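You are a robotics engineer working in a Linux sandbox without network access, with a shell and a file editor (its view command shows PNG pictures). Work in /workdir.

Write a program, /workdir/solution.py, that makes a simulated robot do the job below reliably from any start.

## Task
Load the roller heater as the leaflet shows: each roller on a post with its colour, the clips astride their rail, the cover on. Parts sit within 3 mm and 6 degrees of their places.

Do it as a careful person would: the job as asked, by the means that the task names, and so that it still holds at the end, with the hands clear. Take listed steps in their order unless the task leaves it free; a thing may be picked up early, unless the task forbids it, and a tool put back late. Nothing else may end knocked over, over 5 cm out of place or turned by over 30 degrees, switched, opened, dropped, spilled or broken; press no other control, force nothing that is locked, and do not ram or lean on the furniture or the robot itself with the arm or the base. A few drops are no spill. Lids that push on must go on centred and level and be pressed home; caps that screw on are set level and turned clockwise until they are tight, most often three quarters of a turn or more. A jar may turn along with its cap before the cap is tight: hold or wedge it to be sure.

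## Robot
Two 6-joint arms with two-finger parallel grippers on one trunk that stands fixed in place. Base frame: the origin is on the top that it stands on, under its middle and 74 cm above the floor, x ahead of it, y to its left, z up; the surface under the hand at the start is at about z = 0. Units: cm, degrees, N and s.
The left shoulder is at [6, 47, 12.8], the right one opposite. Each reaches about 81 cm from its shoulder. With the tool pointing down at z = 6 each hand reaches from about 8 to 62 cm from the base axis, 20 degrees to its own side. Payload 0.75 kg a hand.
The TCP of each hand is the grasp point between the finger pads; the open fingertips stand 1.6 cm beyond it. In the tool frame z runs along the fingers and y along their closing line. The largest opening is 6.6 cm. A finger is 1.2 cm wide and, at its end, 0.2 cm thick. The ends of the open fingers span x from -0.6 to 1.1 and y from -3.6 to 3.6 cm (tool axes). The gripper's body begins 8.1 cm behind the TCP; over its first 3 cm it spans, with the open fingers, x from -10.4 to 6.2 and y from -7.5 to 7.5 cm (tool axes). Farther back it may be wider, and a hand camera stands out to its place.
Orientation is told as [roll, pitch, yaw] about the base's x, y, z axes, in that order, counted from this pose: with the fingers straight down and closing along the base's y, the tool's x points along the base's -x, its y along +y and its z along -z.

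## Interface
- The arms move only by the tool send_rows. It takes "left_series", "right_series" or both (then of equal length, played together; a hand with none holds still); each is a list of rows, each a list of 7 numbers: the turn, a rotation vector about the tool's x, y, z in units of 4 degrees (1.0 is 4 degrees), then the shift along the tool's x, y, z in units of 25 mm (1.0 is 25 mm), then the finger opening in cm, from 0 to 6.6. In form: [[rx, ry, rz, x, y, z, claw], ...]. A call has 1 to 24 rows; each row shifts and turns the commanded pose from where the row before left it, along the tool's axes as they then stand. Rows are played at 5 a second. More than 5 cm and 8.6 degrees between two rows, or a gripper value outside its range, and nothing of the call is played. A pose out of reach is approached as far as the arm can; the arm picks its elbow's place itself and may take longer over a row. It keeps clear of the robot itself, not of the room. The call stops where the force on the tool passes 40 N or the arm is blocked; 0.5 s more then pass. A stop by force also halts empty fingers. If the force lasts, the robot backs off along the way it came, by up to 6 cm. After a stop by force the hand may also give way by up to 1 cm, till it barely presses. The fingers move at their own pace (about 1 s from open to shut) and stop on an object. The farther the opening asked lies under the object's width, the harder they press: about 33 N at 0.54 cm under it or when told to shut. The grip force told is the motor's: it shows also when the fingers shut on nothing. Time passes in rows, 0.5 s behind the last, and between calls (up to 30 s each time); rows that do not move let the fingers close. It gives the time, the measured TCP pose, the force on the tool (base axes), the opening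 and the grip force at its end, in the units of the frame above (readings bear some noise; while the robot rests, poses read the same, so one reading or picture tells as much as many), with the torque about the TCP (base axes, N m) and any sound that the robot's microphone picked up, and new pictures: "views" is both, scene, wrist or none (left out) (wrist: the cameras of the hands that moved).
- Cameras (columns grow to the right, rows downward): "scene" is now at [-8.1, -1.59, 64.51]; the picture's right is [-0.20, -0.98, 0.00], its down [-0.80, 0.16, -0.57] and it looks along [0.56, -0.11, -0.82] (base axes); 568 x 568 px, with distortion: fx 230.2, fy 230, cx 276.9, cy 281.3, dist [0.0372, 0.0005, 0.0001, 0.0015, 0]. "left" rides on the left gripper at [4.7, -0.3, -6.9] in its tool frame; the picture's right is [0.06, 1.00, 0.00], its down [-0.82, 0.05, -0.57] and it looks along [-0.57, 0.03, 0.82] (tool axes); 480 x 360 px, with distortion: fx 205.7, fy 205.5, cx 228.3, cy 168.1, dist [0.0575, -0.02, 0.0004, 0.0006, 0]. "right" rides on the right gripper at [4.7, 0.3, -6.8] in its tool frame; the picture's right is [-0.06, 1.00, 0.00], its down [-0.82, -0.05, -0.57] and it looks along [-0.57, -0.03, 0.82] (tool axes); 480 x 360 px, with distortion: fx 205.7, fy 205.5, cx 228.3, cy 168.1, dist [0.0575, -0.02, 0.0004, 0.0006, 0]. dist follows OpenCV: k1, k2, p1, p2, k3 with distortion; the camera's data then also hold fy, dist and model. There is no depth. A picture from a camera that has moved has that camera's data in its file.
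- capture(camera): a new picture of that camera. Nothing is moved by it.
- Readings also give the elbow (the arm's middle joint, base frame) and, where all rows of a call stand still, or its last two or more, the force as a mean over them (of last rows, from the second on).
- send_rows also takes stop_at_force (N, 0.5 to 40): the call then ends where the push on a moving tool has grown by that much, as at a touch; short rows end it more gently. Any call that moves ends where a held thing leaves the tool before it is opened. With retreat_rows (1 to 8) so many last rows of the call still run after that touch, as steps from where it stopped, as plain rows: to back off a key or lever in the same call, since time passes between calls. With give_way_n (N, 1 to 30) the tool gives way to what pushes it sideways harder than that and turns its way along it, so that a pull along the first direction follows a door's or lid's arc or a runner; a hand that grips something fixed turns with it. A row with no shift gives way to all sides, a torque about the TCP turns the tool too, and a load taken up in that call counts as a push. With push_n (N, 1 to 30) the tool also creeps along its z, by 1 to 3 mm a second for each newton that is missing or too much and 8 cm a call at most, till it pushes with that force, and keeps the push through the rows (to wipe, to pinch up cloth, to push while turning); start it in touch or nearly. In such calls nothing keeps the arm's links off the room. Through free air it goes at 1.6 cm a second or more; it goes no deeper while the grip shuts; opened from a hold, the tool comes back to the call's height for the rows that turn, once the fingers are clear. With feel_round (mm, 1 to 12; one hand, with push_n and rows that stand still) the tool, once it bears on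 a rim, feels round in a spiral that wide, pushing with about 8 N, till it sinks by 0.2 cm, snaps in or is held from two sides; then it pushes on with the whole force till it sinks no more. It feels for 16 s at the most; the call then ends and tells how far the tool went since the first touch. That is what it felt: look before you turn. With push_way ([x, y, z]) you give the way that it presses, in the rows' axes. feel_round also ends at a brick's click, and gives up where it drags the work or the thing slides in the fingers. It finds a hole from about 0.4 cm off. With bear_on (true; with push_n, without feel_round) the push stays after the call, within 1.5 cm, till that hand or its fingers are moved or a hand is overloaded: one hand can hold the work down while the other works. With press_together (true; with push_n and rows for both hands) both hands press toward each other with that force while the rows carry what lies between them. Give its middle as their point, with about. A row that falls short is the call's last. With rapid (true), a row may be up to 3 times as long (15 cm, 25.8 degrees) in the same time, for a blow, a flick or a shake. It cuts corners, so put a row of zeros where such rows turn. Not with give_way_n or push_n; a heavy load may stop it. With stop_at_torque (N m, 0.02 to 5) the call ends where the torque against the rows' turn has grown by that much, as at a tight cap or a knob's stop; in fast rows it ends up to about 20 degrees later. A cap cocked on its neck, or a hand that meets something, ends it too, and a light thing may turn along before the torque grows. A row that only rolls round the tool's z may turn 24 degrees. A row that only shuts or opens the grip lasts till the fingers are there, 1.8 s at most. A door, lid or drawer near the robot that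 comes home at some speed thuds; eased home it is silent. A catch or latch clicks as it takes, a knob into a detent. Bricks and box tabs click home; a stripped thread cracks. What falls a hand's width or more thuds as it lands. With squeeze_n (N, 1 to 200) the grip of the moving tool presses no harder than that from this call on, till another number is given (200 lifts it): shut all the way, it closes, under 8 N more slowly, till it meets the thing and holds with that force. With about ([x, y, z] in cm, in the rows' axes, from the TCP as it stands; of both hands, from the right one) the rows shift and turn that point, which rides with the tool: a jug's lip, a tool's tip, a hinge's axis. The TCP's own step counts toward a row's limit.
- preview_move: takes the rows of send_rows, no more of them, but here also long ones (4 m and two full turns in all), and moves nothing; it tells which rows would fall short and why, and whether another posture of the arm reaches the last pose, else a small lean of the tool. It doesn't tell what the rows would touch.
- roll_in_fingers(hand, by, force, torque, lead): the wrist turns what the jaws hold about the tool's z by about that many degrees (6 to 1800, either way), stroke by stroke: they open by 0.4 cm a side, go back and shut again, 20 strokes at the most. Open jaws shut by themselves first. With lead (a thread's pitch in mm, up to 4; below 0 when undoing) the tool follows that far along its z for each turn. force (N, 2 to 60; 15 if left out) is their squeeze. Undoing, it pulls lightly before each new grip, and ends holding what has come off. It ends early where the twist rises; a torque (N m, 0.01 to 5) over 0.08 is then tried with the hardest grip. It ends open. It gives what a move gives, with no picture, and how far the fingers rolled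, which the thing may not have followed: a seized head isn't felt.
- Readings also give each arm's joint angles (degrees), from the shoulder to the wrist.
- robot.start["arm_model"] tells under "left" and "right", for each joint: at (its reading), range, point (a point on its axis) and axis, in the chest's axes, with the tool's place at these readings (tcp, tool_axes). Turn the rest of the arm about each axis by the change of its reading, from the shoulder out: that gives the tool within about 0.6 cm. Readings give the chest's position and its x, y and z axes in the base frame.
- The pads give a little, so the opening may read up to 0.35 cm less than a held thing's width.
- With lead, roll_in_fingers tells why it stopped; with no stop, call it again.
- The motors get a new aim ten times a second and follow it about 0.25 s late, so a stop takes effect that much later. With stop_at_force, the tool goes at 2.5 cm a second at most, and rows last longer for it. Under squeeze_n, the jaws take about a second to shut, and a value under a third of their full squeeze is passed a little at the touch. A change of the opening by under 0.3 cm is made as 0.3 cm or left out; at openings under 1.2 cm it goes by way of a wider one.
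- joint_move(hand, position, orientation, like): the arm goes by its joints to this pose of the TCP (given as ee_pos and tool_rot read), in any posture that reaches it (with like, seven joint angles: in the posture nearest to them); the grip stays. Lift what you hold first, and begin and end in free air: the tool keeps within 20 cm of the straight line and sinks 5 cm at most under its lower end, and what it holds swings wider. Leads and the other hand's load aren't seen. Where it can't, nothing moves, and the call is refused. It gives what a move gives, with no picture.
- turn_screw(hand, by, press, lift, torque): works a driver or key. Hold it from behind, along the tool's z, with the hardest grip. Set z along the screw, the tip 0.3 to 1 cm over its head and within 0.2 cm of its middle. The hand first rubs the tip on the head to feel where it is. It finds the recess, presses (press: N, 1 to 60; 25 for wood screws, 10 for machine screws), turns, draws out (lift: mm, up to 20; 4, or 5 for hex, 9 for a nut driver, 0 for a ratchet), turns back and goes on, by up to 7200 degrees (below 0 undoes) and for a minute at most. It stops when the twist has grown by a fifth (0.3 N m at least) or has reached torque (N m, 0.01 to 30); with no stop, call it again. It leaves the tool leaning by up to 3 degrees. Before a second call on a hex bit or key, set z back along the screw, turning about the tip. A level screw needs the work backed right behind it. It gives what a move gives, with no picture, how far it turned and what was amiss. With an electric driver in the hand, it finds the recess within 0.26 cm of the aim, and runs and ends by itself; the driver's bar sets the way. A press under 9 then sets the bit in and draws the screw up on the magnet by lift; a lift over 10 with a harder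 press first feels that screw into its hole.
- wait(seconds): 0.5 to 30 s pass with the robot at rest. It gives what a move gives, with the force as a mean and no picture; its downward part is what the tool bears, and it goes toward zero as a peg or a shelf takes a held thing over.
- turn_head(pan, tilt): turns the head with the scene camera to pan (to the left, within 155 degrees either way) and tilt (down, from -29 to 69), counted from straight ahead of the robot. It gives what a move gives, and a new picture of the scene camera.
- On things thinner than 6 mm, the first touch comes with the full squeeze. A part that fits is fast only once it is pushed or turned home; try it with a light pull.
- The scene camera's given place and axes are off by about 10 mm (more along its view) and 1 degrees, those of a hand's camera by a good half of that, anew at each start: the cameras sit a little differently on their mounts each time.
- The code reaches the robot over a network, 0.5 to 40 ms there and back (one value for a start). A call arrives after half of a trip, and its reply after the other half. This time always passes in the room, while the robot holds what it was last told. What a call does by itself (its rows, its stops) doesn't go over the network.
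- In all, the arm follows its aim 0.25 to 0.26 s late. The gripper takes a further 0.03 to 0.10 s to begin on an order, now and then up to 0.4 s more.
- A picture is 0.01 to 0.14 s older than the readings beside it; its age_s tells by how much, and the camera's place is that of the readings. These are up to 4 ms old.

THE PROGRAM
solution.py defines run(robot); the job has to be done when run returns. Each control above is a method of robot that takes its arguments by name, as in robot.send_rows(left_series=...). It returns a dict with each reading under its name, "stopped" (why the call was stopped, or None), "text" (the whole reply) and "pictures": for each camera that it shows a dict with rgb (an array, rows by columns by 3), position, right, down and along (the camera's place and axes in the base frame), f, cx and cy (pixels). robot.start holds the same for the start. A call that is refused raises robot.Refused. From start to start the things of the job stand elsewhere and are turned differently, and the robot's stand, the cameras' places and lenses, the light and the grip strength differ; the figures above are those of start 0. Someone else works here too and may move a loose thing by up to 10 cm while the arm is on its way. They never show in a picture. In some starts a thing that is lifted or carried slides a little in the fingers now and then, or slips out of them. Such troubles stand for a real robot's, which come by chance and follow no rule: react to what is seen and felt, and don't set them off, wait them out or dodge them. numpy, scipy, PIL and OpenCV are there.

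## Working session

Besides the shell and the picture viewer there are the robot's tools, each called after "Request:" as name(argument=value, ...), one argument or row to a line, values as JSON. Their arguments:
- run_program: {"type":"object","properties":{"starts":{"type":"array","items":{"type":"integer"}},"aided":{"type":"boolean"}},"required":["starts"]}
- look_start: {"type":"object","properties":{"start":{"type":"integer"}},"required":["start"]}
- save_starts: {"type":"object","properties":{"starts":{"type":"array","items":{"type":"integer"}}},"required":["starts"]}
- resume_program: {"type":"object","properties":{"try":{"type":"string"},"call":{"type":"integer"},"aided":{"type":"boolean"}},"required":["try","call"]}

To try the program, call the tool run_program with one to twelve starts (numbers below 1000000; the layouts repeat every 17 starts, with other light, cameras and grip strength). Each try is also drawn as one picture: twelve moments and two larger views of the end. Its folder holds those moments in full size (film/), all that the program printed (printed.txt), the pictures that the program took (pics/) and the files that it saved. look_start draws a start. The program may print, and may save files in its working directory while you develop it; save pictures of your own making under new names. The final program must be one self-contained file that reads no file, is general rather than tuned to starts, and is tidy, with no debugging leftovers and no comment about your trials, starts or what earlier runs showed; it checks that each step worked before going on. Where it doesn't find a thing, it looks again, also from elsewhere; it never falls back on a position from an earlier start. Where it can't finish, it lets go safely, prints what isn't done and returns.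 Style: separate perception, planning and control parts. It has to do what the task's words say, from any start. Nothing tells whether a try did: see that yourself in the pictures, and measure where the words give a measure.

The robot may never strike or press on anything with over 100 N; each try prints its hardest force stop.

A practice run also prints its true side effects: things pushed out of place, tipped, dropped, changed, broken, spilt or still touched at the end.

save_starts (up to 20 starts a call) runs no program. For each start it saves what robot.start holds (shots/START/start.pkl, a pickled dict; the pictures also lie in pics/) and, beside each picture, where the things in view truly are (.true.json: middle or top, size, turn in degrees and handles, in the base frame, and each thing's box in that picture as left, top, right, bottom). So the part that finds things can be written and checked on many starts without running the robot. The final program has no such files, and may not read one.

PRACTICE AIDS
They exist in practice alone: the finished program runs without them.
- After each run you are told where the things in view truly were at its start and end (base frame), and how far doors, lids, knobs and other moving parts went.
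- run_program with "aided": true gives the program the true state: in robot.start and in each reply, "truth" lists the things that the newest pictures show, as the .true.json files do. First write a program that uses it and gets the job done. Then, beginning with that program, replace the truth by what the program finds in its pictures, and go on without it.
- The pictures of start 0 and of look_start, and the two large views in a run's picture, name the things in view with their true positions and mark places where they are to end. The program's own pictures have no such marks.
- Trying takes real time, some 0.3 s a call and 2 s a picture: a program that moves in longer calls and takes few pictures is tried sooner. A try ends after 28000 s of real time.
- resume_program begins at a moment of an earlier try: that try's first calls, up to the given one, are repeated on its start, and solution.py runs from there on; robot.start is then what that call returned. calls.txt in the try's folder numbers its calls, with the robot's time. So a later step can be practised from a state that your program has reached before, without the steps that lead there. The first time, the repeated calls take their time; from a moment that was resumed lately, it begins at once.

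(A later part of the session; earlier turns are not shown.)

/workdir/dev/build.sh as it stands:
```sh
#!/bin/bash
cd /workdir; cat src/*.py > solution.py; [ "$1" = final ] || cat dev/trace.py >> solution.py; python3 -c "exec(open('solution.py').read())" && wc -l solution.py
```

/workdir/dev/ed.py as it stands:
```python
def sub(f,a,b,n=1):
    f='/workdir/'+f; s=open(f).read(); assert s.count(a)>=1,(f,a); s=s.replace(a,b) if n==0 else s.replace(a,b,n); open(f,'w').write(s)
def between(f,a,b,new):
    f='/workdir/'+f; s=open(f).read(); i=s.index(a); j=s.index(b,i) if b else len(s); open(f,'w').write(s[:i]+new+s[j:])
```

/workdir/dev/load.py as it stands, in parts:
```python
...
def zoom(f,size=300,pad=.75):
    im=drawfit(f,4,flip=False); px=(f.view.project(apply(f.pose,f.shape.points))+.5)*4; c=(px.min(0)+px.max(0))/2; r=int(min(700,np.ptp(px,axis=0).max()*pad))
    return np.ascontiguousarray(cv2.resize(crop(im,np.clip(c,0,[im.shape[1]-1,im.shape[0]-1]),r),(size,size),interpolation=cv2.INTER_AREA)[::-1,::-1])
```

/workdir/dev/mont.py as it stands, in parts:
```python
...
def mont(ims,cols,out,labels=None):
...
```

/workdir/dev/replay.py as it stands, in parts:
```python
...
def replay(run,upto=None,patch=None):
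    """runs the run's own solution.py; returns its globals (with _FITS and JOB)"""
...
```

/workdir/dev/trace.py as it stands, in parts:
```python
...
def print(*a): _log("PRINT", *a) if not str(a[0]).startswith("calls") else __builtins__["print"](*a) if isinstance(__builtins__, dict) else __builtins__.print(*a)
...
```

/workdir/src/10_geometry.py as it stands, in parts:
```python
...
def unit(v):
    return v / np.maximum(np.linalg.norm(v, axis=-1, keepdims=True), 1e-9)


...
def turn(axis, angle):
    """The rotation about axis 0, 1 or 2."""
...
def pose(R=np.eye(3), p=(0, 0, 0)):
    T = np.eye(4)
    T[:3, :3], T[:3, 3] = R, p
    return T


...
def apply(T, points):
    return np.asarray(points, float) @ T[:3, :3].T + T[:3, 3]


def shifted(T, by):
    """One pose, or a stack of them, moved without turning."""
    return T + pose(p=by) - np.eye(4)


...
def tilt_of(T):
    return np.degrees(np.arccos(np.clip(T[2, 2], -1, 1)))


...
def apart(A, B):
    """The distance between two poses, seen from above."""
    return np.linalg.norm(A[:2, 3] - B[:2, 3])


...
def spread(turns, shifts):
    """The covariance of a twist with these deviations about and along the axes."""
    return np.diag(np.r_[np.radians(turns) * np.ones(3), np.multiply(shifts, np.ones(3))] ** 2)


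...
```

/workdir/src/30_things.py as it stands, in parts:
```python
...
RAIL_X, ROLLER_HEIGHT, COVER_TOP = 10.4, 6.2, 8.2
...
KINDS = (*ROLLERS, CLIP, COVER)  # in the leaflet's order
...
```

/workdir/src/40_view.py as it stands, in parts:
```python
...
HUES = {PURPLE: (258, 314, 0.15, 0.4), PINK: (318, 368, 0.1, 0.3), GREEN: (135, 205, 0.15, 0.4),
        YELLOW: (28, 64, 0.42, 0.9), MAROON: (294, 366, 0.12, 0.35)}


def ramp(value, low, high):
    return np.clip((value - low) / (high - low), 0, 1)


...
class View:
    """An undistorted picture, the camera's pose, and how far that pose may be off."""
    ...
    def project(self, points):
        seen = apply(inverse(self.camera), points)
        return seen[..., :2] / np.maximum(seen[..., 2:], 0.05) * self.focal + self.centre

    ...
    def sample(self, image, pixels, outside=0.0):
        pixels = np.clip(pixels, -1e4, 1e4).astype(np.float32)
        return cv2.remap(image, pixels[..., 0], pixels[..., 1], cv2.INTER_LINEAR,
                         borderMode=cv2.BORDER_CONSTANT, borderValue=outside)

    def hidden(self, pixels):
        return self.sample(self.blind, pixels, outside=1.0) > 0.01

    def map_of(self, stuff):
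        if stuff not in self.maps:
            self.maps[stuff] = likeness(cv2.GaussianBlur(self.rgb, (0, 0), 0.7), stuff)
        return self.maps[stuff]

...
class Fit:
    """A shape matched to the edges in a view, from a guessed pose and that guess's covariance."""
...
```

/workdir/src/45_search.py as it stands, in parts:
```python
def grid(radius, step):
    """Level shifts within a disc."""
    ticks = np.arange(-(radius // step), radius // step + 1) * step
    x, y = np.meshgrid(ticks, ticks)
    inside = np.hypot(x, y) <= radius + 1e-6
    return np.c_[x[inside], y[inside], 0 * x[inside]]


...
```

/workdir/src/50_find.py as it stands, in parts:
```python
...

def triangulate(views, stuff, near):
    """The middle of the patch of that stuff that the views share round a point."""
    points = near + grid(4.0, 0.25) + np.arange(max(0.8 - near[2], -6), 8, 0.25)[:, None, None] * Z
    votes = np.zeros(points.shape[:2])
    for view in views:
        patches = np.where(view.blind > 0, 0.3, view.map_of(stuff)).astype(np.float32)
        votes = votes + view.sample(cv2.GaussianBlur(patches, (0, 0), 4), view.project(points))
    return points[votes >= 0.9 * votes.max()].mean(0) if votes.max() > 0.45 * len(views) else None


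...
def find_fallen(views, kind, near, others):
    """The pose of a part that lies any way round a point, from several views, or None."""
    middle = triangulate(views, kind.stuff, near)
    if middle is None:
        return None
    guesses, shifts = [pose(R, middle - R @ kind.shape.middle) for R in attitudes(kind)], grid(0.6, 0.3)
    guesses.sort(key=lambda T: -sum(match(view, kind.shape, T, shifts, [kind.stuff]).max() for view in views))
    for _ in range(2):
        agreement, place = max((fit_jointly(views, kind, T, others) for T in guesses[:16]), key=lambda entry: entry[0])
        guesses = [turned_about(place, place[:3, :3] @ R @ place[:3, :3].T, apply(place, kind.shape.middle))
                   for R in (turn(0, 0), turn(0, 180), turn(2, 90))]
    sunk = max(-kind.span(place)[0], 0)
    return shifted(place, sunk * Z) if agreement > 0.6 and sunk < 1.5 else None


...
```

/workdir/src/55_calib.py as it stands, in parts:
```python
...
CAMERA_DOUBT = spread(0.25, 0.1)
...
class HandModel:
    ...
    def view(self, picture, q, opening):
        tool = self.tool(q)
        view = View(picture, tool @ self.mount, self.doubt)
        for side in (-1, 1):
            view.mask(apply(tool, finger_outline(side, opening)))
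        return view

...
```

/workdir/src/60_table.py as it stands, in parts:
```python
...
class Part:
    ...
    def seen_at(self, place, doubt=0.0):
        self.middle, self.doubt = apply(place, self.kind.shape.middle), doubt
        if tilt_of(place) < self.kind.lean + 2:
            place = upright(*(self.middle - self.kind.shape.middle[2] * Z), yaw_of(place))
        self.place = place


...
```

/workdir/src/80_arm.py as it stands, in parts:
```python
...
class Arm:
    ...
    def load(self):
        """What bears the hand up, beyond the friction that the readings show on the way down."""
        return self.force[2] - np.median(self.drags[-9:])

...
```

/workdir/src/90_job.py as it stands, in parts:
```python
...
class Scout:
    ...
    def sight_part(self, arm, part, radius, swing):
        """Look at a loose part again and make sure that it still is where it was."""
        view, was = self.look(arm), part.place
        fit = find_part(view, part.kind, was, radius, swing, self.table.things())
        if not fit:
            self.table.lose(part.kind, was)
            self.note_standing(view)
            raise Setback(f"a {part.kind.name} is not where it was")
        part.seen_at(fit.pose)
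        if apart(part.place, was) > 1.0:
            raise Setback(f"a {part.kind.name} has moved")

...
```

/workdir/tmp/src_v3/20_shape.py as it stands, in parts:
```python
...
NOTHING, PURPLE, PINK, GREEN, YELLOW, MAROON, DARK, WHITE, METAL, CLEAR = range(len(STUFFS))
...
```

```bash
cd /workdir && python - <<'EOF'
import sys; sys.path.insert(0,'dev')
from ed import *
sub('src/50_find.py','''def triangulate(views, stuff, near):''','''def top_evidence(view, kind, place):
    """How plainly a roller shows its coloured disc, not its bore, at the end where this pose has its top."""
    evidence, radius = 0.0, kind.blocks[0, 2]
    for height, out in ((0, -1), (ROLLER_HEIGHT, 1)):
        face = apply(place, grid(0.3 * radius, 0.1 * radius) + height * Z)
        facing, pixels = out * place[:3, 2] @ unit(view.eye - face.mean(0)), view.project(face)[None]
        coloured = ramp(np.median(view.sample(view.map_of(kind.stuff), pixels)), 0.02, 0.3)
        evidence += out * ramp(facing, 0.15, 0.6) * (2 * coloured - 1) * (1 - view.hidden(pixels).mean())
    return evidence


def right_way_up(views, kind, place):
    """The pose, turned end over end if it is a roller's and the views show it that way."""
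    if kind.round and sum(top_evidence(view, kind, place) for view in views) < -0.3:
        return place @ pose(turn(0, 180), ROLLER_HEIGHT * Z)
    return place


def triangulate(views, stuff, near):''')
EOF
cat > tmp/g1.py <<'EOF'
import sys; sys.path.insert(0,'dev')
import load, replay, pickle, numpy as np
run=sys.argv[1]; REC=[]
def patch(G):
    G['_wrap'](G,'find_fallen',lambda o,v,kind,near,others: REC.append(('fallen',len(G['_CALLS']),v,G['KINDS'].index(kind),o)))
    G['_wrap'](G['Scout'],'sight_part',before=lambda s,arm,part,*a: REC.append(('part',len(G['_CALLS'])+1,None,G['KINDS'].index(part.kind),part.place)))
G=replay.replay(run,None,patch)
out=[]
for what,k,v,kind,T in REC:
    if what=='part':
        fs=[f for c,w,f in G['_FITS'] if c==k and w.startswith('find')]
        if not fs: continue
        v,T=[fs[0].view],fs[0].pose
    out.append((what,k,[dict(rgb=x.rgb.astype(np.uint8),blind=x.blind>0,camera=x.camera,focal=x.focal,centre=x.centre) for x in v],kind,T))
pickle.dump(out,open('tmp/g1.pkl','wb')); print(len(out))
EOF
python tmp/g1.py 017_start35 && cat > tmp/g2.py <<'EOF'
import sys; sys.path.insert(0,'dev')
from load import *
def V(d):
    v=View.__new__(View); v.__dict__.update(d); v.rgb=v.rgb.astype(np.float32); v.blind=v.blind.astype(np.float32); v.doubt=CAMERA_DOUBT; v.maps={}; return v
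if __name__=='__main__':
  for what,k,vs,kind,T in pickle.load(open('tmp/g1.pkl','rb')):
    kind=KINDS[kind]
    if kind.round and T is not None:
        print(what,k,kind.name,'tilt %.0f'%tilt_of(T),np.round([top_evidence(V(d),kind,T) for d in vs],2),'like',[round(float(np.median(V(d).sample(V(d).map_of(kind.stuff),V(d).project(apply(T,grid(.3,.1)+6.2*Z))[None]))),2) for d in vs])
EOF
python tmp/g2.py
```

```text
34
part 2 large purple roller tilt 0 [1.] like [0.94]
part 8 large purple roller tilt 0 [1.] like [1.0]
part 39 large purple roller tilt 0 [1.] like [1.0]
part 45 large purple roller tilt 0 [1.] like [1.0]
part 76 large purple roller tilt 0 [1.] like [1.0]
part 82 large purple roller tilt 0 [1.] like [1.0]
fallen 133 large purple roller tilt 82 [-0.19  0.    0.   -0.22] like [0.0, 0.0, 0.0, 0.0]
fallen 141 small green roller tilt 90 [ 0.    0.4  -0.19 -1.  ] like [0.0, 0.48, 0.0, 0.0]
part 143 large purple roller tilt 86 [-0.03] like [0.0]
part 150 large purple roller tilt 82 [0.41] like [0.51]
part 176 large purple roller tilt 91 [0.] like [0.0]
part 197 large purple roller tilt 0 [1.] like [0.99]
part 203 large purple roller tilt 0 [1.] like [1.0]
part 231 medium pink roller tilt 0 [1.] like [0.81]
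part 237 medium pink roller tilt 1 [1.] like [1.0]
part 264 medium pink roller tilt 0 [1.] like [1.0]
part 270 medium pink roller tilt 1 [1.] like [1.0]
part 297 medium pink roller tilt 0 [1.] like [1.0]
part 303 medium pink roller tilt 0 [1.] like [1.0]
part 330 small green roller tilt 0 [1.] like [1.0]
part 336 small green roller tilt 0 [1.] like [1.0]
part 362 small green roller tilt 0 [1.] like [1.0]
part 368 small green roller tilt 1 [1.] like [1.0]
part 397 small green roller tilt 93 [0.] like [0.0]
part 416 small green roller tilt 1 [-1.] like [0.0]
part 422 small green roller tilt 1 [-1.] like [0.0]
fallen 476 small green roller tilt 90 [ 0.   -0.27 -0.35  0.  ] like [0.0, 0.0, 0.0, 0.0]
fallen 508 small green roller tilt 92 [ 0.   -1.   -0.63  0.  ] like [0.0, 0.0, 0.0, 0.0]
fallen 540 small green roller tilt 92 [ 0.   -1.   -0.62  0.  ] like [0.0, 0.0, 0.0, 0.0]
fallen 562 small green roller tilt 93 [ 0.   -1.   -0.58  0.  ] like [0.0, 0.0, 0.0, 0.0]
fallen 594 small green roller tilt 91 [ 0.   -1.   -0.67  0.  ] like [0.0, 0.0, 0.0, 0.0]
```

```bash
cd /workdir && cat > tmp/g3.py <<'EOF'
import sys; sys.path.insert(0,'dev'); sys.path.insert(0,'tmp')
from g2 import *
ims=[];lab=[]
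for what,k,vs,kind,T in pickle.load(open('tmp/g1.pkl','rb')):
    kind=KINDS[kind]
    if kind.round and T is not None and (what=='fallen' and k<510 or what=='part' and k in(143,150,176,397)):
        for d in vs:
            v=V(d); f=Fit(v,kind.shape,T,spread(.01,.001),[3]); ims.append(zoom(f,230)); lab.append('%d %.2f'%(k,T[:3,2]@unit(v.eye-apply(T,kind.shape.middle))))
mont(ims,8,'tmp/a.png',lab)
EOF
python tmp/g3.py
```

```text
(no output)
```

View /workdir/tmp/a.png

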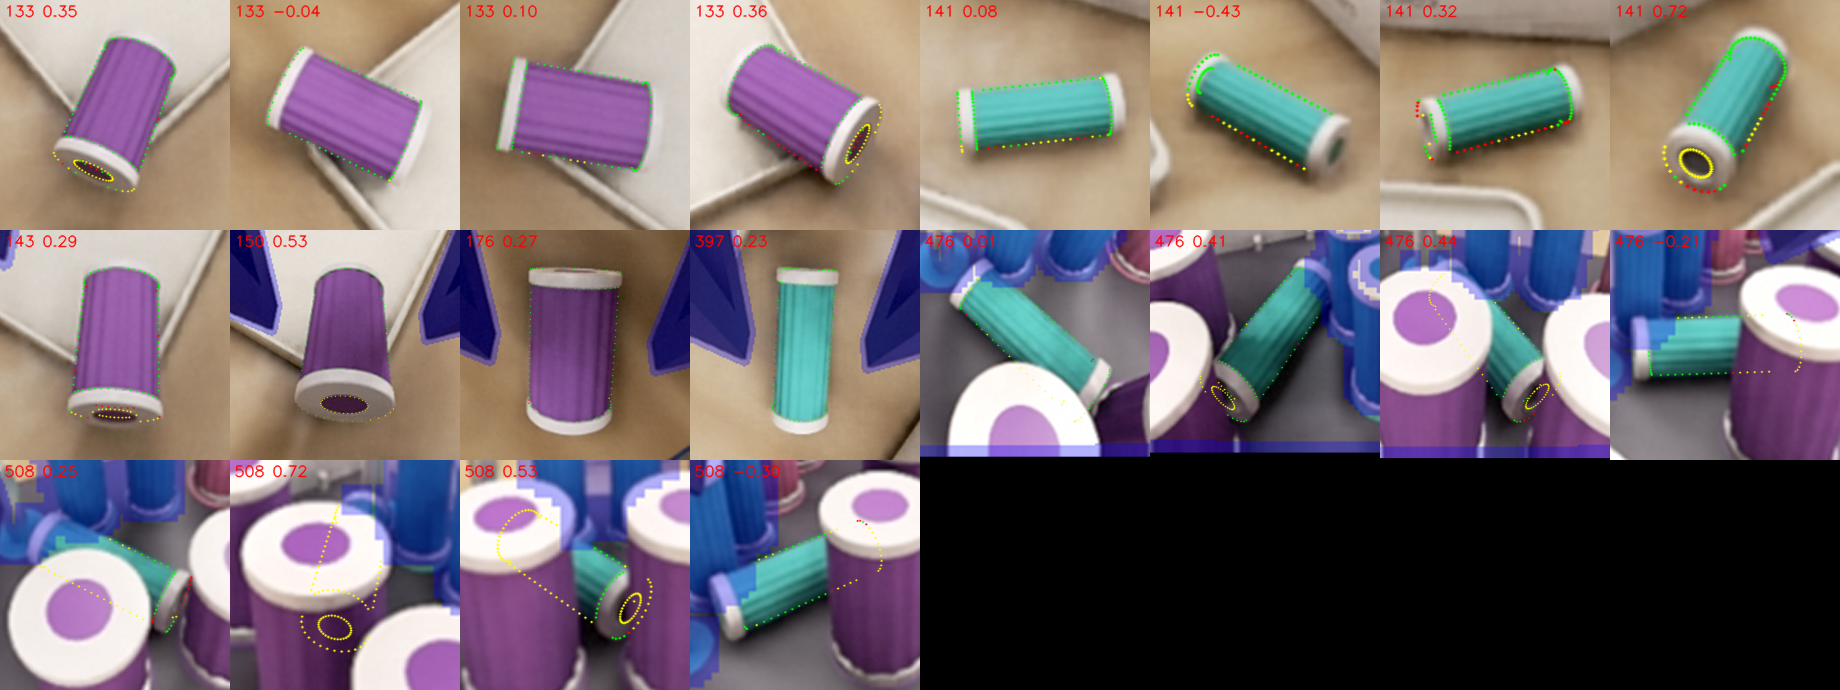

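```bash
cd /workdir && cat > tmp/g4.py <<'EOF'
import sys; sys.path.insert(0,'dev'); sys.path.insert(0,'tmp')
from g2 import *
ring=np.array([turn(2,a)[:,0] for a in range(0,360,20)])
for what,k,vs,kind,T in pickle.load(open('tmp/g1.pkl','rb')):
    kind=KINDS[kind]
    if kind.round and T is not None:
        r=kind.blocks[0,2]
        for d in vs:
            v=V(d)
            for h,out in((0,-1),(6.2,1)):
                facing=out*T[:3,2]@unit(v.eye-apply(T,h*Z))
                if facing<.15: continue
                disc,rim=(np.median(v.sample(v.rgb,v.project(apply(T,ring*s*r+h*Z))[None])[0],0) for s in(.2,.75))
                c=np.log((disc+5)/(rim+5))
                print(what,k,kind.name[:6],'top' if h else 'bot','f%.2f'%facing,disc.round(),rim.round(),'mean %.2f'%c.mean(),(c-c.mean()).round(2))
EOF
python tmp/g4.py
```

```text
part 2 large  top f0.75 [166. 109. 178.] [227. 221. 219.] mean -0.40 [ 0.09 -0.29  0.2 ]
part 8 large  top f0.70 [124.  76. 138.] [200. 193. 189.] mean -0.55 [ 0.09 -0.34  0.24]
part 39 large  top f0.75 [153.  87. 167.] [226. 219. 215.] mean -0.51 [ 0.13 -0.39  0.26]
part 45 large  top f0.69 [ 98.  53. 109.] [196. 188. 184.] mean -0.79 [ 0.13 -0.42  0.29]
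part 76 large  top f0.75 [126.  64. 143.] [211. 204. 201.] mean -0.65 [ 0.14 -0.46  0.32]
part 82 large  top f0.70 [82. 39. 96.] [177. 169. 167.] mean -0.88 [ 0.15 -0.5   0.36]
fallen 133 large  top f0.23 [44. 21. 31.] [103.  86.  76.] mean -0.96 [ 0.16 -0.31  0.15]
fallen 133 large  top f0.25 [49. 24. 33.] [114.  94.  79.] mean -0.94 [ 0.15 -0.28  0.13]
fallen 141 small  bot f0.33 [49. 54. 39.] [117.  98.  83.] mean -0.69 [-0.13  0.12  0.  ]
fallen 141 small  top f0.23 [111.  97.  87.] [153. 133. 118.] mean -0.30 [-0.   -0.    0.01]
fallen 141 small  top f0.67 [33. 27. 24.] [130. 112.  97.] mean -1.27 [ 0.01 -0.01  0.  ]
part 143 large  top f0.16 [42. 20. 30.] [99. 82. 70.] mean -0.94 [ 0.14 -0.3   0.16]
part 150 large  top f0.33 [38. 13. 33.] [96. 82. 73.] mean -1.05 [ 0.19 -0.52  0.32]
part 197 large  top f0.82 [186. 119. 199.] [255. 251. 248.] mean -0.41 [ 0.11 -0.31  0.2 ]
part 203 large  top f0.73 [108.  54. 123.] [216. 205. 200.] mean -0.80 [ 0.13 -0.47  0.33]
part 231 medium top f0.90 [203. 150. 171.] [211. 205. 203.] mean -0.17 [ 0.13 -0.14  0.  ]
part 237 medium top f0.86 [165.  98. 120.] [173. 163. 160.] mean -0.27 [ 0.23 -0.22 -0.01]
part 264 medium top f0.91 [212. 143. 173.] [218. 212. 209.] mean -0.20 [ 0.17 -0.18  0.01]
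part 270 medium top f0.85 [203. 122. 156.] [209. 201. 198.] mean -0.25 [ 0.22 -0.24  0.02]
part 297 medium top f0.84 [215. 145. 173.] [219. 212. 210.] mean -0.19 [ 0.17 -0.18  0.01]
part 303 medium top f0.78 [190. 113. 143.] [198. 191. 187.] mean -0.27 [ 0.23 -0.24  0.01]
part 330 small  top f0.96 [ 51. 139. 131.] [196. 189. 186.] mean -0.64 [-0.64  0.34  0.3 ]
part 336 small  top f0.91 [18. 83. 76.] [153. 144. 141.] mean -1.01 [-0.91  0.48  0.43]
part 362 small  top f0.96 [ 76. 177. 170.] [225. 218. 215.] mean -0.49 [-0.56  0.29  0.26]
part 368 small  top f0.91 [ 43. 132. 123.] [187. 180. 176.] mean -0.68 [-0.71  0.38  0.33]
part 416 small  top f0.97 [63. 55. 50.] [231. 225. 223.] mean -1.33 [ 0.09 -0.01 -0.08]
part 422 small  top f0.92 [44. 38. 35.] [196. 187. 184.] mean -1.49 [ 0.07 -0.01 -0.06]
fallen 476 small  top f0.27 [33. 11. 33.] [43. 15. 45.] mean -0.25 [ 0.01  0.02 -0.03]
fallen 476 small  top f0.31 [38. 20. 36.] [58. 35. 51.] mean -0.39 [ 0.03 -0.1   0.07]
fallen 508 small  top f0.64 [40. 12. 43.] [47. 16. 50.] mean -0.16 [ 0.02 -0.04  0.03]
fallen 508 small  top f0.44 [50. 19. 51.] [56. 28. 53.] mean -0.14 [ 0.04 -0.15  0.11]
fallen 540 small  top f0.64 [45. 15. 50.] [54. 19. 57.] mean -0.15 [-0.02 -0.03  0.04]
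fallen 540 small  top f0.43 [51. 22. 53.] [54. 31. 54.] mean -0.11 [ 0.06 -0.17  0.1 ]
fallen 540 small  bot f0.16 [95. 99. 96.] [95. 92. 90.] mean 0.04 [-0.05  0.03  0.02]
fallen 562 small  top f0.62 [43. 14. 49.] [53. 21. 60.] mean -0.24 [ 0.04 -0.09  0.05]
fallen 562 small  top f0.41 [38. 15. 38.] [54. 28. 46.] mean -0.32 [ 0.01 -0.15  0.15]
fallen 562 small  bot f0.17 [67. 80. 76.] [74. 73. 74.] mean 0.00 [-0.1   0.08  0.03]
fallen 594 small  top f0.66 [44. 14. 47.] [47. 16. 49.] mean -0.07 [ 0.01 -0.04  0.03]
fallen 594 small  top f0.45 [56. 22. 56.] [56. 28. 55.] mean -0.06 [ 0.06 -0.14  0.08]
```

```bash
cd /workdir && python - <<'EOF'
import sys; sys.path.insert(0,'dev')
from ed import *
between('src/50_find.py','def top_evidence(','def triangulate(','''def top_evidence(view, kind, place):
    """How plainly a roller shows a tinted disc, not a dark bore, within the white rim where this pose has its top."""
    evidence, ring = 0.0, kind.blocks[0, 2] * np.array([turn(2, angle)[:, 0] for angle in range(0, 360, 20)])
    for height, out in ((0, -1), (ROLLER_HEIGHT, 1)):
        pixels = view.project(apply(place, np.array([0.2 * ring, 0.75 * ring]) + height * Z))
        middle, rim = np.log(np.median(view.sample(view.rgb, pixels), 1) + 5)
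        tinted = ramp((middle - rim) @ TINTS[kind.stuff], 0.08, 0.15)
        hollow = (1 - tinted) * ramp((rim - middle).mean(), 0.5, 0.9)
        facing = out * place[:3, 2] @ unit(view.eye - apply(place, height * Z))
        evidence += out * (tinted - hollow) * ramp(facing, 0.12, 0.4) * (1 - view.hidden(pixels).mean())
    return evidence


def right_way_up(views, kind, place, needed):
    """The pose, turned end over end if it is a roller's and the views give that much evidence for it."""
    if kind.round and sum(top_evidence(view, kind, place) for view in views) < -needed:
        return place @ pose(turn(0, 180), ROLLER_HEIGHT * Z)
    return place


''')
sub('src/40_view.py','''MAROON: (294, 366, 0.12, 0.35)}
''','''MAROON: (294, 366, 0.12, 0.35)}
TINTS = {PURPLE: (0.25, -0.8, 0.55), PINK: (0.65, -0.75, 0.1), GREEN: (-0.8, 0.45, 0.35)}  # away from grey
''')
sub('src/50_find.py',"return shifted(place, sunk * Z) if agreement","return shifted(right_way_up(views, kind, place, 0), sunk * Z) if agreement")
sub('src/90_job.py','''        part.seen_at(fit.pose)
        if apart(part.place, was) > 1.0:
''','''        part.seen_at(right_way_up([view], part.kind, fit.pose, 0.6))
        if apart(part.place, was) > 1.0 or part.place[:3, 2] @ was[:3, 2] < 0.9:
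''')
EOF
python tmp/g2.py | cut -c1-70
```

```text
part 2 large purple roller tilt 0 [1.] like [0.94]
part 8 large purple roller tilt 0 [1.] like [1.0]
part 39 large purple roller tilt 0 [1.] like [1.0]
part 45 large purple roller tilt 0 [1.] like [1.0]
part 76 large purple roller tilt 0 [1.] like [1.0]
part 82 large purple roller tilt 0 [1.] like [1.0]
fallen 133 large purple roller tilt 82 [0.41 0.   0.   0.45] like [0.0
fallen 141 small green roller tilt 90 [ 0.   -0.76  0.   -1.  ] like [
part 143 large purple roller tilt 86 [0.15] like [0.0]
part 150 large purple roller tilt 82 [0.76] like [0.51]
part 176 large purple roller tilt 91 [0.] like [0.0]
part 197 large purple roller tilt 0 [1.] like [0.99]
part 203 large purple roller tilt 0 [1.] like [1.0]
part 231 medium pink roller tilt 0 [1.] like [0.81]
part 237 medium pink roller tilt 1 [1.] like [1.0]
part 264 medium pink roller tilt 0 [1.] like [1.0]
part 270 medium pink roller tilt 1 [1.] like [1.0]
part 297 medium pink roller tilt 0 [1.] like [1.0]
part 303 medium pink roller tilt 0 [1.] like [1.0]
part 330 small green roller tilt 0 [1.] like [1.0]
part 336 small green roller tilt 0 [1.] like [1.0]
part 362 small green roller tilt 0 [1.] like [1.0]
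part 368 small green roller tilt 1 [1.] like [1.0]
part 397 small green roller tilt 93 [0.] like [0.0]
part 416 small green roller tilt 1 [-1.] like [0.0]
part 422 small green roller tilt 1 [-1.] like [0.0]
fallen 476 small green roller tilt 90 [0. 0. 0. 0.] like [0.0, 0.0, 0.
fallen 508 small green roller tilt 92 [0. 0. 0. 0.] like [0.0, 0.0, 0.
fallen 540 small green roller tilt 92 [0. 0. 0. 0.] like [0.0, 0.0, 0.
fallen 562 small green roller tilt 93 [ 0.    0.    0.   -0.02] like [
fallen 594 small green roller tilt 91 [0. 0. 0. 0.] like [0.0, 0.0, 0.
```

```bash
cd /workdir && dev/build.sh
```

```text
2008 solution.py
```

Request:
run_program(
  starts=[42,44,48,39,47,46],
  aided=false,
)

```text
start 42: the program ran to its end; ended at 827 s after 675 calls; force stops 0; side effects: none; picture: runs/018_start42/film.png
truly, at the start (base frame, cm): roller heater middle [29.6, -3.5, 4.8], turned 9.0 degrees; large roller middle [41.5, 35.1, 3.7], turned -83.0 degrees; large roller middle [40.5, 23.8, 3.7], turned -154.0 degrees; large roller middle [31.6, 27.3, 3.7], turned -36.0 degrees; large roller middle [26.3, 36.5, 3.7], turned -90.0 degrees; medium roller middle [49.0, 21.4, 3.7], turned 6.0 degrees; medium roller middle [35.8, 37.0, 3.7], turned -90.0 degrees; medium roller middle [28.2, 18.5, 3.7], turned -112.0 degrees; small roller middle [52.7, 36.5, 3.1], turned -46.0 degrees; small roller middle [26.1, 30.2, 3.7], turned 38.0 degrees; small roller middle [28.0, 9.2, 3.1], turned 87.0 degrees; roller clip middle [31.4, -24.4, 2.5], turned -114.0 degrees; roller clip middle [24.5, -28.3, 2.5], turned -12.0 degrees; roller clip middle [26.8, -35.3, 2.5], turned 5.0 degrees; roller clip middle [26.0, -43.2, 2.5], turned -91.0 degrees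; clear roller cover middle [42.7, -34.4, 5.7], turned -91.0 degrees
truly, at the end (base frame, cm): roller heater middle [29.6, -3.5, 4.8], turned 9.0 degrees; large roller middle [18.9, -1.6, 8.1], turned 156.0 degrees; large roller middle [23.8, -0.8, 8.1], turned 155.0 degrees; large roller middle [28.8, 0.0, 8.1], turned -138.0 degrees; large roller middle [33.7, 0.7, 8.1], turned -63.0 degrees; medium roller middle [27.2, -7.7, 8.1], turned -113.0 degrees; medium roller middle [19.7, -8.9, 8.1], turned -143.0 degrees; medium roller middle [23.4, -8.3, 8.1], turned 175.0 degrees; small roller middle [36.8, -6.2, 8.1], turned -130.0 degrees; small roller middle [33.8, -6.7, 8.1], turned -18.0 degrees; small roller middle [30.7, -7.2, 8.1], turned 29.0 degrees; roller clip middle [39.2, 2.4, 6.9], turned 9.0 degrees; roller clip middle [40.5, -6.4, 6.9], turned 11.0 degrees; roller clip middle [39.6, -0.5, 6.9], turned 9.0 degrees; roller clip middle [40.1, -3.4, 6.9], turned 8.0 degrees; clear roller cover middle [29.5, -3.5, 9.4], turned -171.0 degrees
calls 675 | 518 SETBACK the heater is not where it was | 532 SETBACK the heater is not where it was | 545 SETBACK the heater is not where it was

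start 44: the program ran to its end; ended at 896 s after 805 calls; force stops 2, the hardest at 40 N; side effects: none; picture: runs/018_start44/film.png
truly, at the start (base frame, cm): roller heater middle [30.2, 1.6, 4.8], turned -8.0 degrees; large roller middle [43.3, 37.4, 3.7], turned -42.0 degrees; large roller middle [33.6, 22.6, 3.7], turned -46.0 degrees; large roller middle [32.8, 29.0, 3.7], turned -90.0 degrees; large roller middle [26.3, 36.5, 3.7], turned -90.0 degrees; medium roller middle [45.1, 25.7, 3.7], turned -139.0 degrees; medium roller middle [35.8, 37.0, 3.7], turned -90.0 degrees; medium roller middle [23.3, 20.9, 3.7], turned -53.0 degrees; small roller middle [50.4, 43.4, 3.1], turned 75.0 degrees; small roller middle [44.9, 31.9, 3.7], turned 80.0 degrees; small roller middle [28.2, 25.9, 3.7], turned -108.0 degrees; roller clip middle [32.4, -23.0, 2.5], turned 100.0 degrees; roller clip middle [41.5, -13.7, 1.9], turned 147.0 degrees; roller clip middle [26.8, -35.5, 2.5], turned -90.0 degrees; roller clip middle [18.4, -43.4, 1.9], turned -9.0 degrees; clear roller cover middle [43.4, -32.5, 5.7], turned -90.0 degrees
truly, at the end (base frame, cm): roller heater middle [30.1, 1.6, 4.8], turned -8.0 degrees; large roller middle [35.4, 4.3, 8.1], turned 31.0 degrees; large roller middle [25.5, 5.7, 8.1], turned -34.0 degrees; large roller middle [30.4, 5.1, 8.1], turned -128.0 degrees; large roller middle [20.6, 6.5, 8.1], turned -158.0 degrees; medium roller middle [26.7, -1.8, 8.1], turned -107.0 degrees; medium roller middle [22.9, -1.2, 8.1], turned -170.0 degrees; medium roller middle [19.2, -0.7, 8.1], turned -30.0 degrees; small roller middle [36.3, -3.1, 8.1], turned 64.0 degrees; small roller middle [30.1, -2.3, 8.1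], turned 77.0 degrees; small roller middle [33.2, -2.7, 8.1], turned -78.0 degrees; roller clip middle [40.2, -1.4, 7.1], turned 170.0 degrees; roller clip middle [40.7, 1.6, 6.9], turned 172.0 degrees; roller clip middle [39.8, -4.2, 7.4], turned 172.0 degrees; roller clip middle [41.1, 4.5, 6.9], turned 172.0 degrees; clear roller cover middle [30.2, 1.7, 9.4], turned 172.0 degrees
calls 805 | 382 SETBACK the right arm stopped short: stopped in row 5 (right hand): the arm was blocke | 439 SETBACK the right arm stopped short: stopped in row 1 (right hand): the force on the t | 464 SETBACK the right arm stopped short: stopped in row 1 (right hand): the force on the t | 584 SETBACK the right arm stopped short: out of reach | 592 SETBACK the right arm stopped short: out of reach | 598 SETBACK the right arm stopped short: out of reach | 607 SETBACK a clip is not where it was | 637 SETBACK the heater is not where it was

start 48: the program ran to its end; ended at 885 s after 774 calls; force stops 2, the hardest at 40 N; side effects: none; picture: runs/018_start48/film.png
truly, at the start (base frame, cm): roller heater middle [32.8, -2.8, 4.8], turned -2.0 degrees; large roller middle [46.3, 33.7, 3.7], turned 19.0 degrees; large roller middle [40.1, 23.0, 3.7], turned 22.0 degrees; large roller middle [38.6, 11.7, 3.1], turned -163.0 degrees; large roller middle [26.3, 36.5, 3.7], turned -90.0 degrees; medium roller middle [46.4, 25.7, 3.7], turned 15.0 degrees; medium roller middle [35.8, 37.0, 3.7], turned -90.0 degrees; medium roller middle [33.0, 11.8, 3.1], turned -91.0 degrees; small roller middle [46.4, 18.0, 3.7], turned -173.0 degrees; small roller middle [39.8, 30.0, 3.7], turned -90.0 degrees; small roller middle [32.7, 21.2, 3.7], turned -90.0 degrees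; roller clip middle [23.6, -22.9, 2.5], turned 165.0 degrees; roller clip middle [32.7, -21.6, 2.5], turned -151.0 degrees; roller clip middle [26.8, -35.5, 2.5], turned -90.0 degrees; roller clip middle [24.3, -39.8, 2.5], turned 144.0 degrees; clear roller cover middle [43.4, -32.5, 5.7], turned -90.0 degrees
truly, at the end (base frame, cm): roller heater middle [32.8, -3.0, 4.8], turned -3.0 degrees; large roller middle [32.7, 0.5, 8.1], turned -5.0 degrees; large roller middle [37.7, 0.2, 8.1], turned 50.0 degrees; large roller middle [22.8, 1.0, 8.1], turned 73.0 degrees; large roller middle [27.7, 0.8, 8.1], turned -163.0 degrees; medium roller middle [29.5, -6.7, 8.1], turned 11.0 degrees; medium roller middle [22.0, -6.3, 8.1], turned -164.0 degrees; medium roller middle [25.8, -6.4, 8.1], turned -53.0 degrees; small roller middle [36.1, -7.0, 8.1], turned -157.0 degrees; small roller middle [33.0, -6.8, 8.1], turned -83.0 degrees; small roller middle [39.3, -7.2, 8.1], turned 177.0 degrees; roller clip middle [43.1, -5.0, 6.9], turned 177.0 degrees; roller clip middle [43.2, -2.1, 6.9], turned 177.0 degrees; roller clip middle [43.4, 1.0, 6.9], turned 177.0 degrees; roller clip middle [42.9, -8.1, 7.0], turned 177.0 degrees; clear roller cover middle [32.7, -3.0, 9.4], turned 177.0 degrees
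calls 774 | 507 SETBACK the right arm stopped short: stopped in row 1 (right hand): the force on the t | 536 SETBACK the right arm stopped short: stopped in row 14 (right hand): the arm was block | 627 SETBACK the clip has shifted in the hand | 630 SETBACK the right arm stopped short: stopped in row 2 (right hand): the force on the t | 633 SETBACK the clip has shifted in the hand | 635 SETBACK the right arm stopped short: stopped in row 6 (right hand): the arm was blocke | 671 SETBACK the heater is not where it was | 686 SETBACK the heater is not where it was

start 39: the program ran to its end; ended at 746 s after 686 calls; force stops 0; side effects: none; picture: runs/018_start39/film.png
truly, at the start (base frame, cm): roller heater middle [30.5, -0.4, 4.8], turned 142.0 degrees; large roller middle [46.6, 29.3, 3.7], turned -163.0 degrees; large roller middle [40.6, 18.5, 3.7], turned -40.0 degrees; large roller middle [35.6, 28.5, 3.7], turned 129.0 degrees; large roller middle [26.3, 36.5, 3.7], turned -90.0 degrees; medium roller middle [40.2, 39.9, 3.7], turned -172.0 degrees; medium roller middle [35.8, 37.0, 3.7], turned -90.0 degrees; medium roller middle [34.9, 18.7, 3.7], turned -162.0 degrees; small roller middle [49.2, 40.4, 3.7], turned -45.0 degrees; small roller middle [45.1, 34.8, 3.7], turned 17.0 degrees; small roller middle [28.5, 28.3, 3.7], turned 5.0 degrees; roller clip middle [23.6, -21.7, 2.5], turned 146.0 degrees; roller clip middle [32.0, -28.0, 2.5], turned 133.0 degrees; roller clip middle [26.4, -34.5, 2.5], turned -91.0 degrees; roller clip middle [26.3, -40.5, 2.5], turned -91.0 degrees; clear roller cover middle [43.0, -31.9, 5.7], turned -91.0 degrees
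truly, at the end (base frame, cm): roller heater middle [30.4, -0.5, 4.8], turned 142.0 degrees; large roller middle [24.4, -0.3, 8.1], turned -130.0 degrees; large roller middle [28.5, -3.3, 8.1], turned -85.0 degrees; large roller middle [36.4, -9.5, 8.1], turned 81.0 degrees; large roller middle [32.4, -6.3, 8.1], turned -98.0 degrees; medium roller middle [35.1, 0.7, 8.1], turned 137.0 degrees; medium roller middle [38.2, -1.6, 8.1], turned -132.0 degrees; medium roller middle [41.2, -3.9, 8.1], turned 169.0 degrees; small roller middle [27.4, 6.7, 8.1], turned -104.0 degrees; small roller middle [29.9, 4.8, 8.1], turned 20.0 degrees; small roller middle [32.4, 2.8, 8.1], turned 7.0 degrees; roller clip middle [24.9, 9.4, 6.9], turned 143.0 degrees; roller clip middle [19.5, 2.3, 6.9], turned 142.0 degrees; roller clip middle [21.3, 4.8, 7.0], turned -38.0 degrees; roller clip middle [23.1, 7.1, 7.5], turned -38.0 degrees; clear roller cover middle [30.6, -0.4, 9.4], turned -38.0 degrees
calls 686 | 663 SETBACK the heater is not where it was

start 47: the program ran to its end; ended at 793 s after 662 calls; force stops 2, the hardest at 40 N; side effects: none; picture: runs/018_start47/film.png
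truly, at the start (base frame, cm): roller heater middle [32.7, 0.8, 4.8], turned 148.0 degrees; large roller middle [46.1, 33.2, 3.7], turned -39.0 degrees; large roller middle [40.3, 22.5, 3.7], turned 6.0 degrees; large roller middle [32.8, 29.0, 3.7], turned -90.0 degrees; large roller middle [26.3, 36.5, 3.7], turned -90.0 degrees; medium roller middle [49.4, 26.3, 3.7], turned 44.0 degrees; medium roller middle [35.8, 37.0, 3.7], turned -90.0 degrees; medium roller middle [24.3, 18.0, 3.7], turned -179.0 degrees; small roller middle [40.8, 40.3, 3.7], turned -95.0 degrees; small roller middle [47.0, 18.6, 3.7], turned 167.0 degrees; small roller middle [23.3, 26.2, 3.7], turned -173.0 degrees; roller clip middle [25.7, -26.4, 2.5], turned -2.0 degrees; roller clip middle [33.3, -21.5, 2.5], turned 4.0 degrees; roller clip middle [26.9, -33.9, 2.5], turned -94.0 degrees; roller clip middle [23.9, -42.9, 2.5], turned -45.0 degrees; clear roller cover middle [43.4, -32.5, 5.7], turned -90.0 degrees
truly, at the end (base frame, cm): roller heater middle [32.7, 0.8, 4.8], turned 148.0 degrees; large roller middle [26.8, 0.4, 8.1], turned 9.0 degrees; large roller middle [39.5, -7.7, 8.1], turned -122.0 degrees; large roller middle [31.0, -2.2, 8.1], turned -123.0 degrees; large roller middle [35.2, -5.0, 8.1], turned -93.0 degrees; medium roller middle [37.2, 2.3, 8.1], turned -19.0 degrees; medium roller middle [43.6, -1.7, 8.1], turned -133.0 degrees; medium roller middle [40.5, 0.3, 8.1], turned -172.0 degrees; small roller middle [31.7, 5.9, 8.1], turned -127.0 degrees; small roller middle [29.0, 7.6, 8.1], turned 142.0 degrees; small roller middle [34.3, 4.2, 8.1], turned -156.0 degrees; roller clip middle [26.3, 10.1, 6.9], turned -33.0 degrees; roller clip middle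 [21.5, 2.6, 6.9], turned -32.0 degrees; roller clip middle [23.1, 5.1, 6.9], turned 147.0 degrees; roller clip middle [24.7, 7.6, 6.9], turned -33.0 degrees; clear roller cover middle [32.7, 0.7, 9.4], turned -32.0 degrees
calls 662 | 458 SETBACK the right arm stopped short: stopped in row 23 (right hand): the arm was block | 459 SETBACK the right arm stopped short: stopped in row 3 (right hand): the arm was blocke | 469 SETBACK a clip is not where it was | 573 SETBACK the clip has shifted in the hand | 575 SETBACK the right arm stopped short: stopped in row 22 (right hand): the force on the  | 578 SETBACK the clip has shifted in the hand | 583 SETBACK the clip has shifted in the hand | 657 SETBACK the right arm stopped short: stopped in row 1 (right hand): the force on the t

start 46: the program ran to its end; ended at 326 s after 242 calls; force stops 0; side effects: none; picture: runs/018_start46/film.png
truly, at the start (base frame, cm): roller heater middle [31.4, -14.7, 4.8], turned -16.0 degrees; large roller middle [46.6, 20.3, 3.7], turned 117.0 degrees; large roller middle [39.8, 11.0, 3.7], turned -90.0 degrees; large roller middle [24.7, 16.2, 3.7], turned 64.0 degrees; large roller middle [26.3, 26.5, 3.7], turned -90.0 degrees; medium roller middle [31.7, 20.1, 3.7], turned 99.0 degrees; medium roller middle [35.8, 27.0, 3.7], turned -90.0 degrees; medium roller middle [30.4, 14.1, 3.7], turned -27.0 degrees; small roller middle [52.7, 13.7, 3.1], turned 106.0 degrees; small roller middle [39.8, 20.0, 3.7], turned -90.0 degrees; small roller middle [33.9, 8.3, 3.7], turned -6.0 degrees; roller clip middle [31.8, -34.4, 2.5], turned 107.0 degrees; roller clip middle [22.7, -37.9, 2.5], turned 171.0 degrees; roller clip middle [26.2, -45.0, 2.5], turned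 -92.0 degrees; roller clip middle [26.5, -53.9, 2.5], turned 70.0 degrees; clear roller cover middle [42.9, -42.4, 5.7], turned -92.0 degrees
truly, at the end (base frame, cm): roller heater middle [31.4, -14.7, 4.8], turned -16.0 degrees; large roller middle [12.6, 0.0, 1.8], turned 111.0 degrees; large roller middle [32.1, -11.3, 8.1], turned -85.0 degrees; large roller middle [22.5, -8.6, 8.1], turned 70.0 degrees; large roller middle [27.2, -9.9, 8.1], turned -137.0 degrees; medium roller middle [31.7, 20.1, 3.7], turned 99.0 degrees; medium roller middle [35.8, 27.0, 3.7], turned -90.0 degrees; medium roller middle [30.4, 14.1, 3.7], turned -27.0 degrees; small roller middle [52.7, 13.7, 3.1], turned 106.0 degrees; small roller middle [39.8, 20.0, 3.7], turned -90.0 degrees; small roller middle [33.9, 8.3, 3.7], turned -6.0 degrees; roller clip middle [31.8, -34.4, 2.5], turned 107.0 degrees; roller clip middle [22.7, -37.9, 2.5], turned 171.0 degrees; roller clip middle [26.2, -45.0, 2.5], turned -92.0 degrees; roller clip middle [26.5, -53.9, 2.5], turned 70.0 degrees; clear roller cover middle [42.9, -42.4, 5.7], turned -92.0 degrees
calls 242 | 122 SETBACK the left arm stopped short: stopped in row 8 (left hand): the held thing left  | 212 SETBACK the right arm stopped short: stopped in row 10 (right hand): the held thing le | 234 SETBACK the right arm stopped short: out of reach | 235 SETBACK the right arm stopped short: out of reach | 236 SETBACK the right arm stopped short: out of reach | 237 SETBACK the right arm stopped short: out of reach | 238 SETBACK the right arm stopped short: out of reach | 239 SETBACK the right arm stopped short: out of reach | 240 SETBACK the right arm stopped short: out of reach | 241 SETBACK the right arm stopped short: out of reach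 | 242 SETBACK the right arm stopped short: out of reach
```

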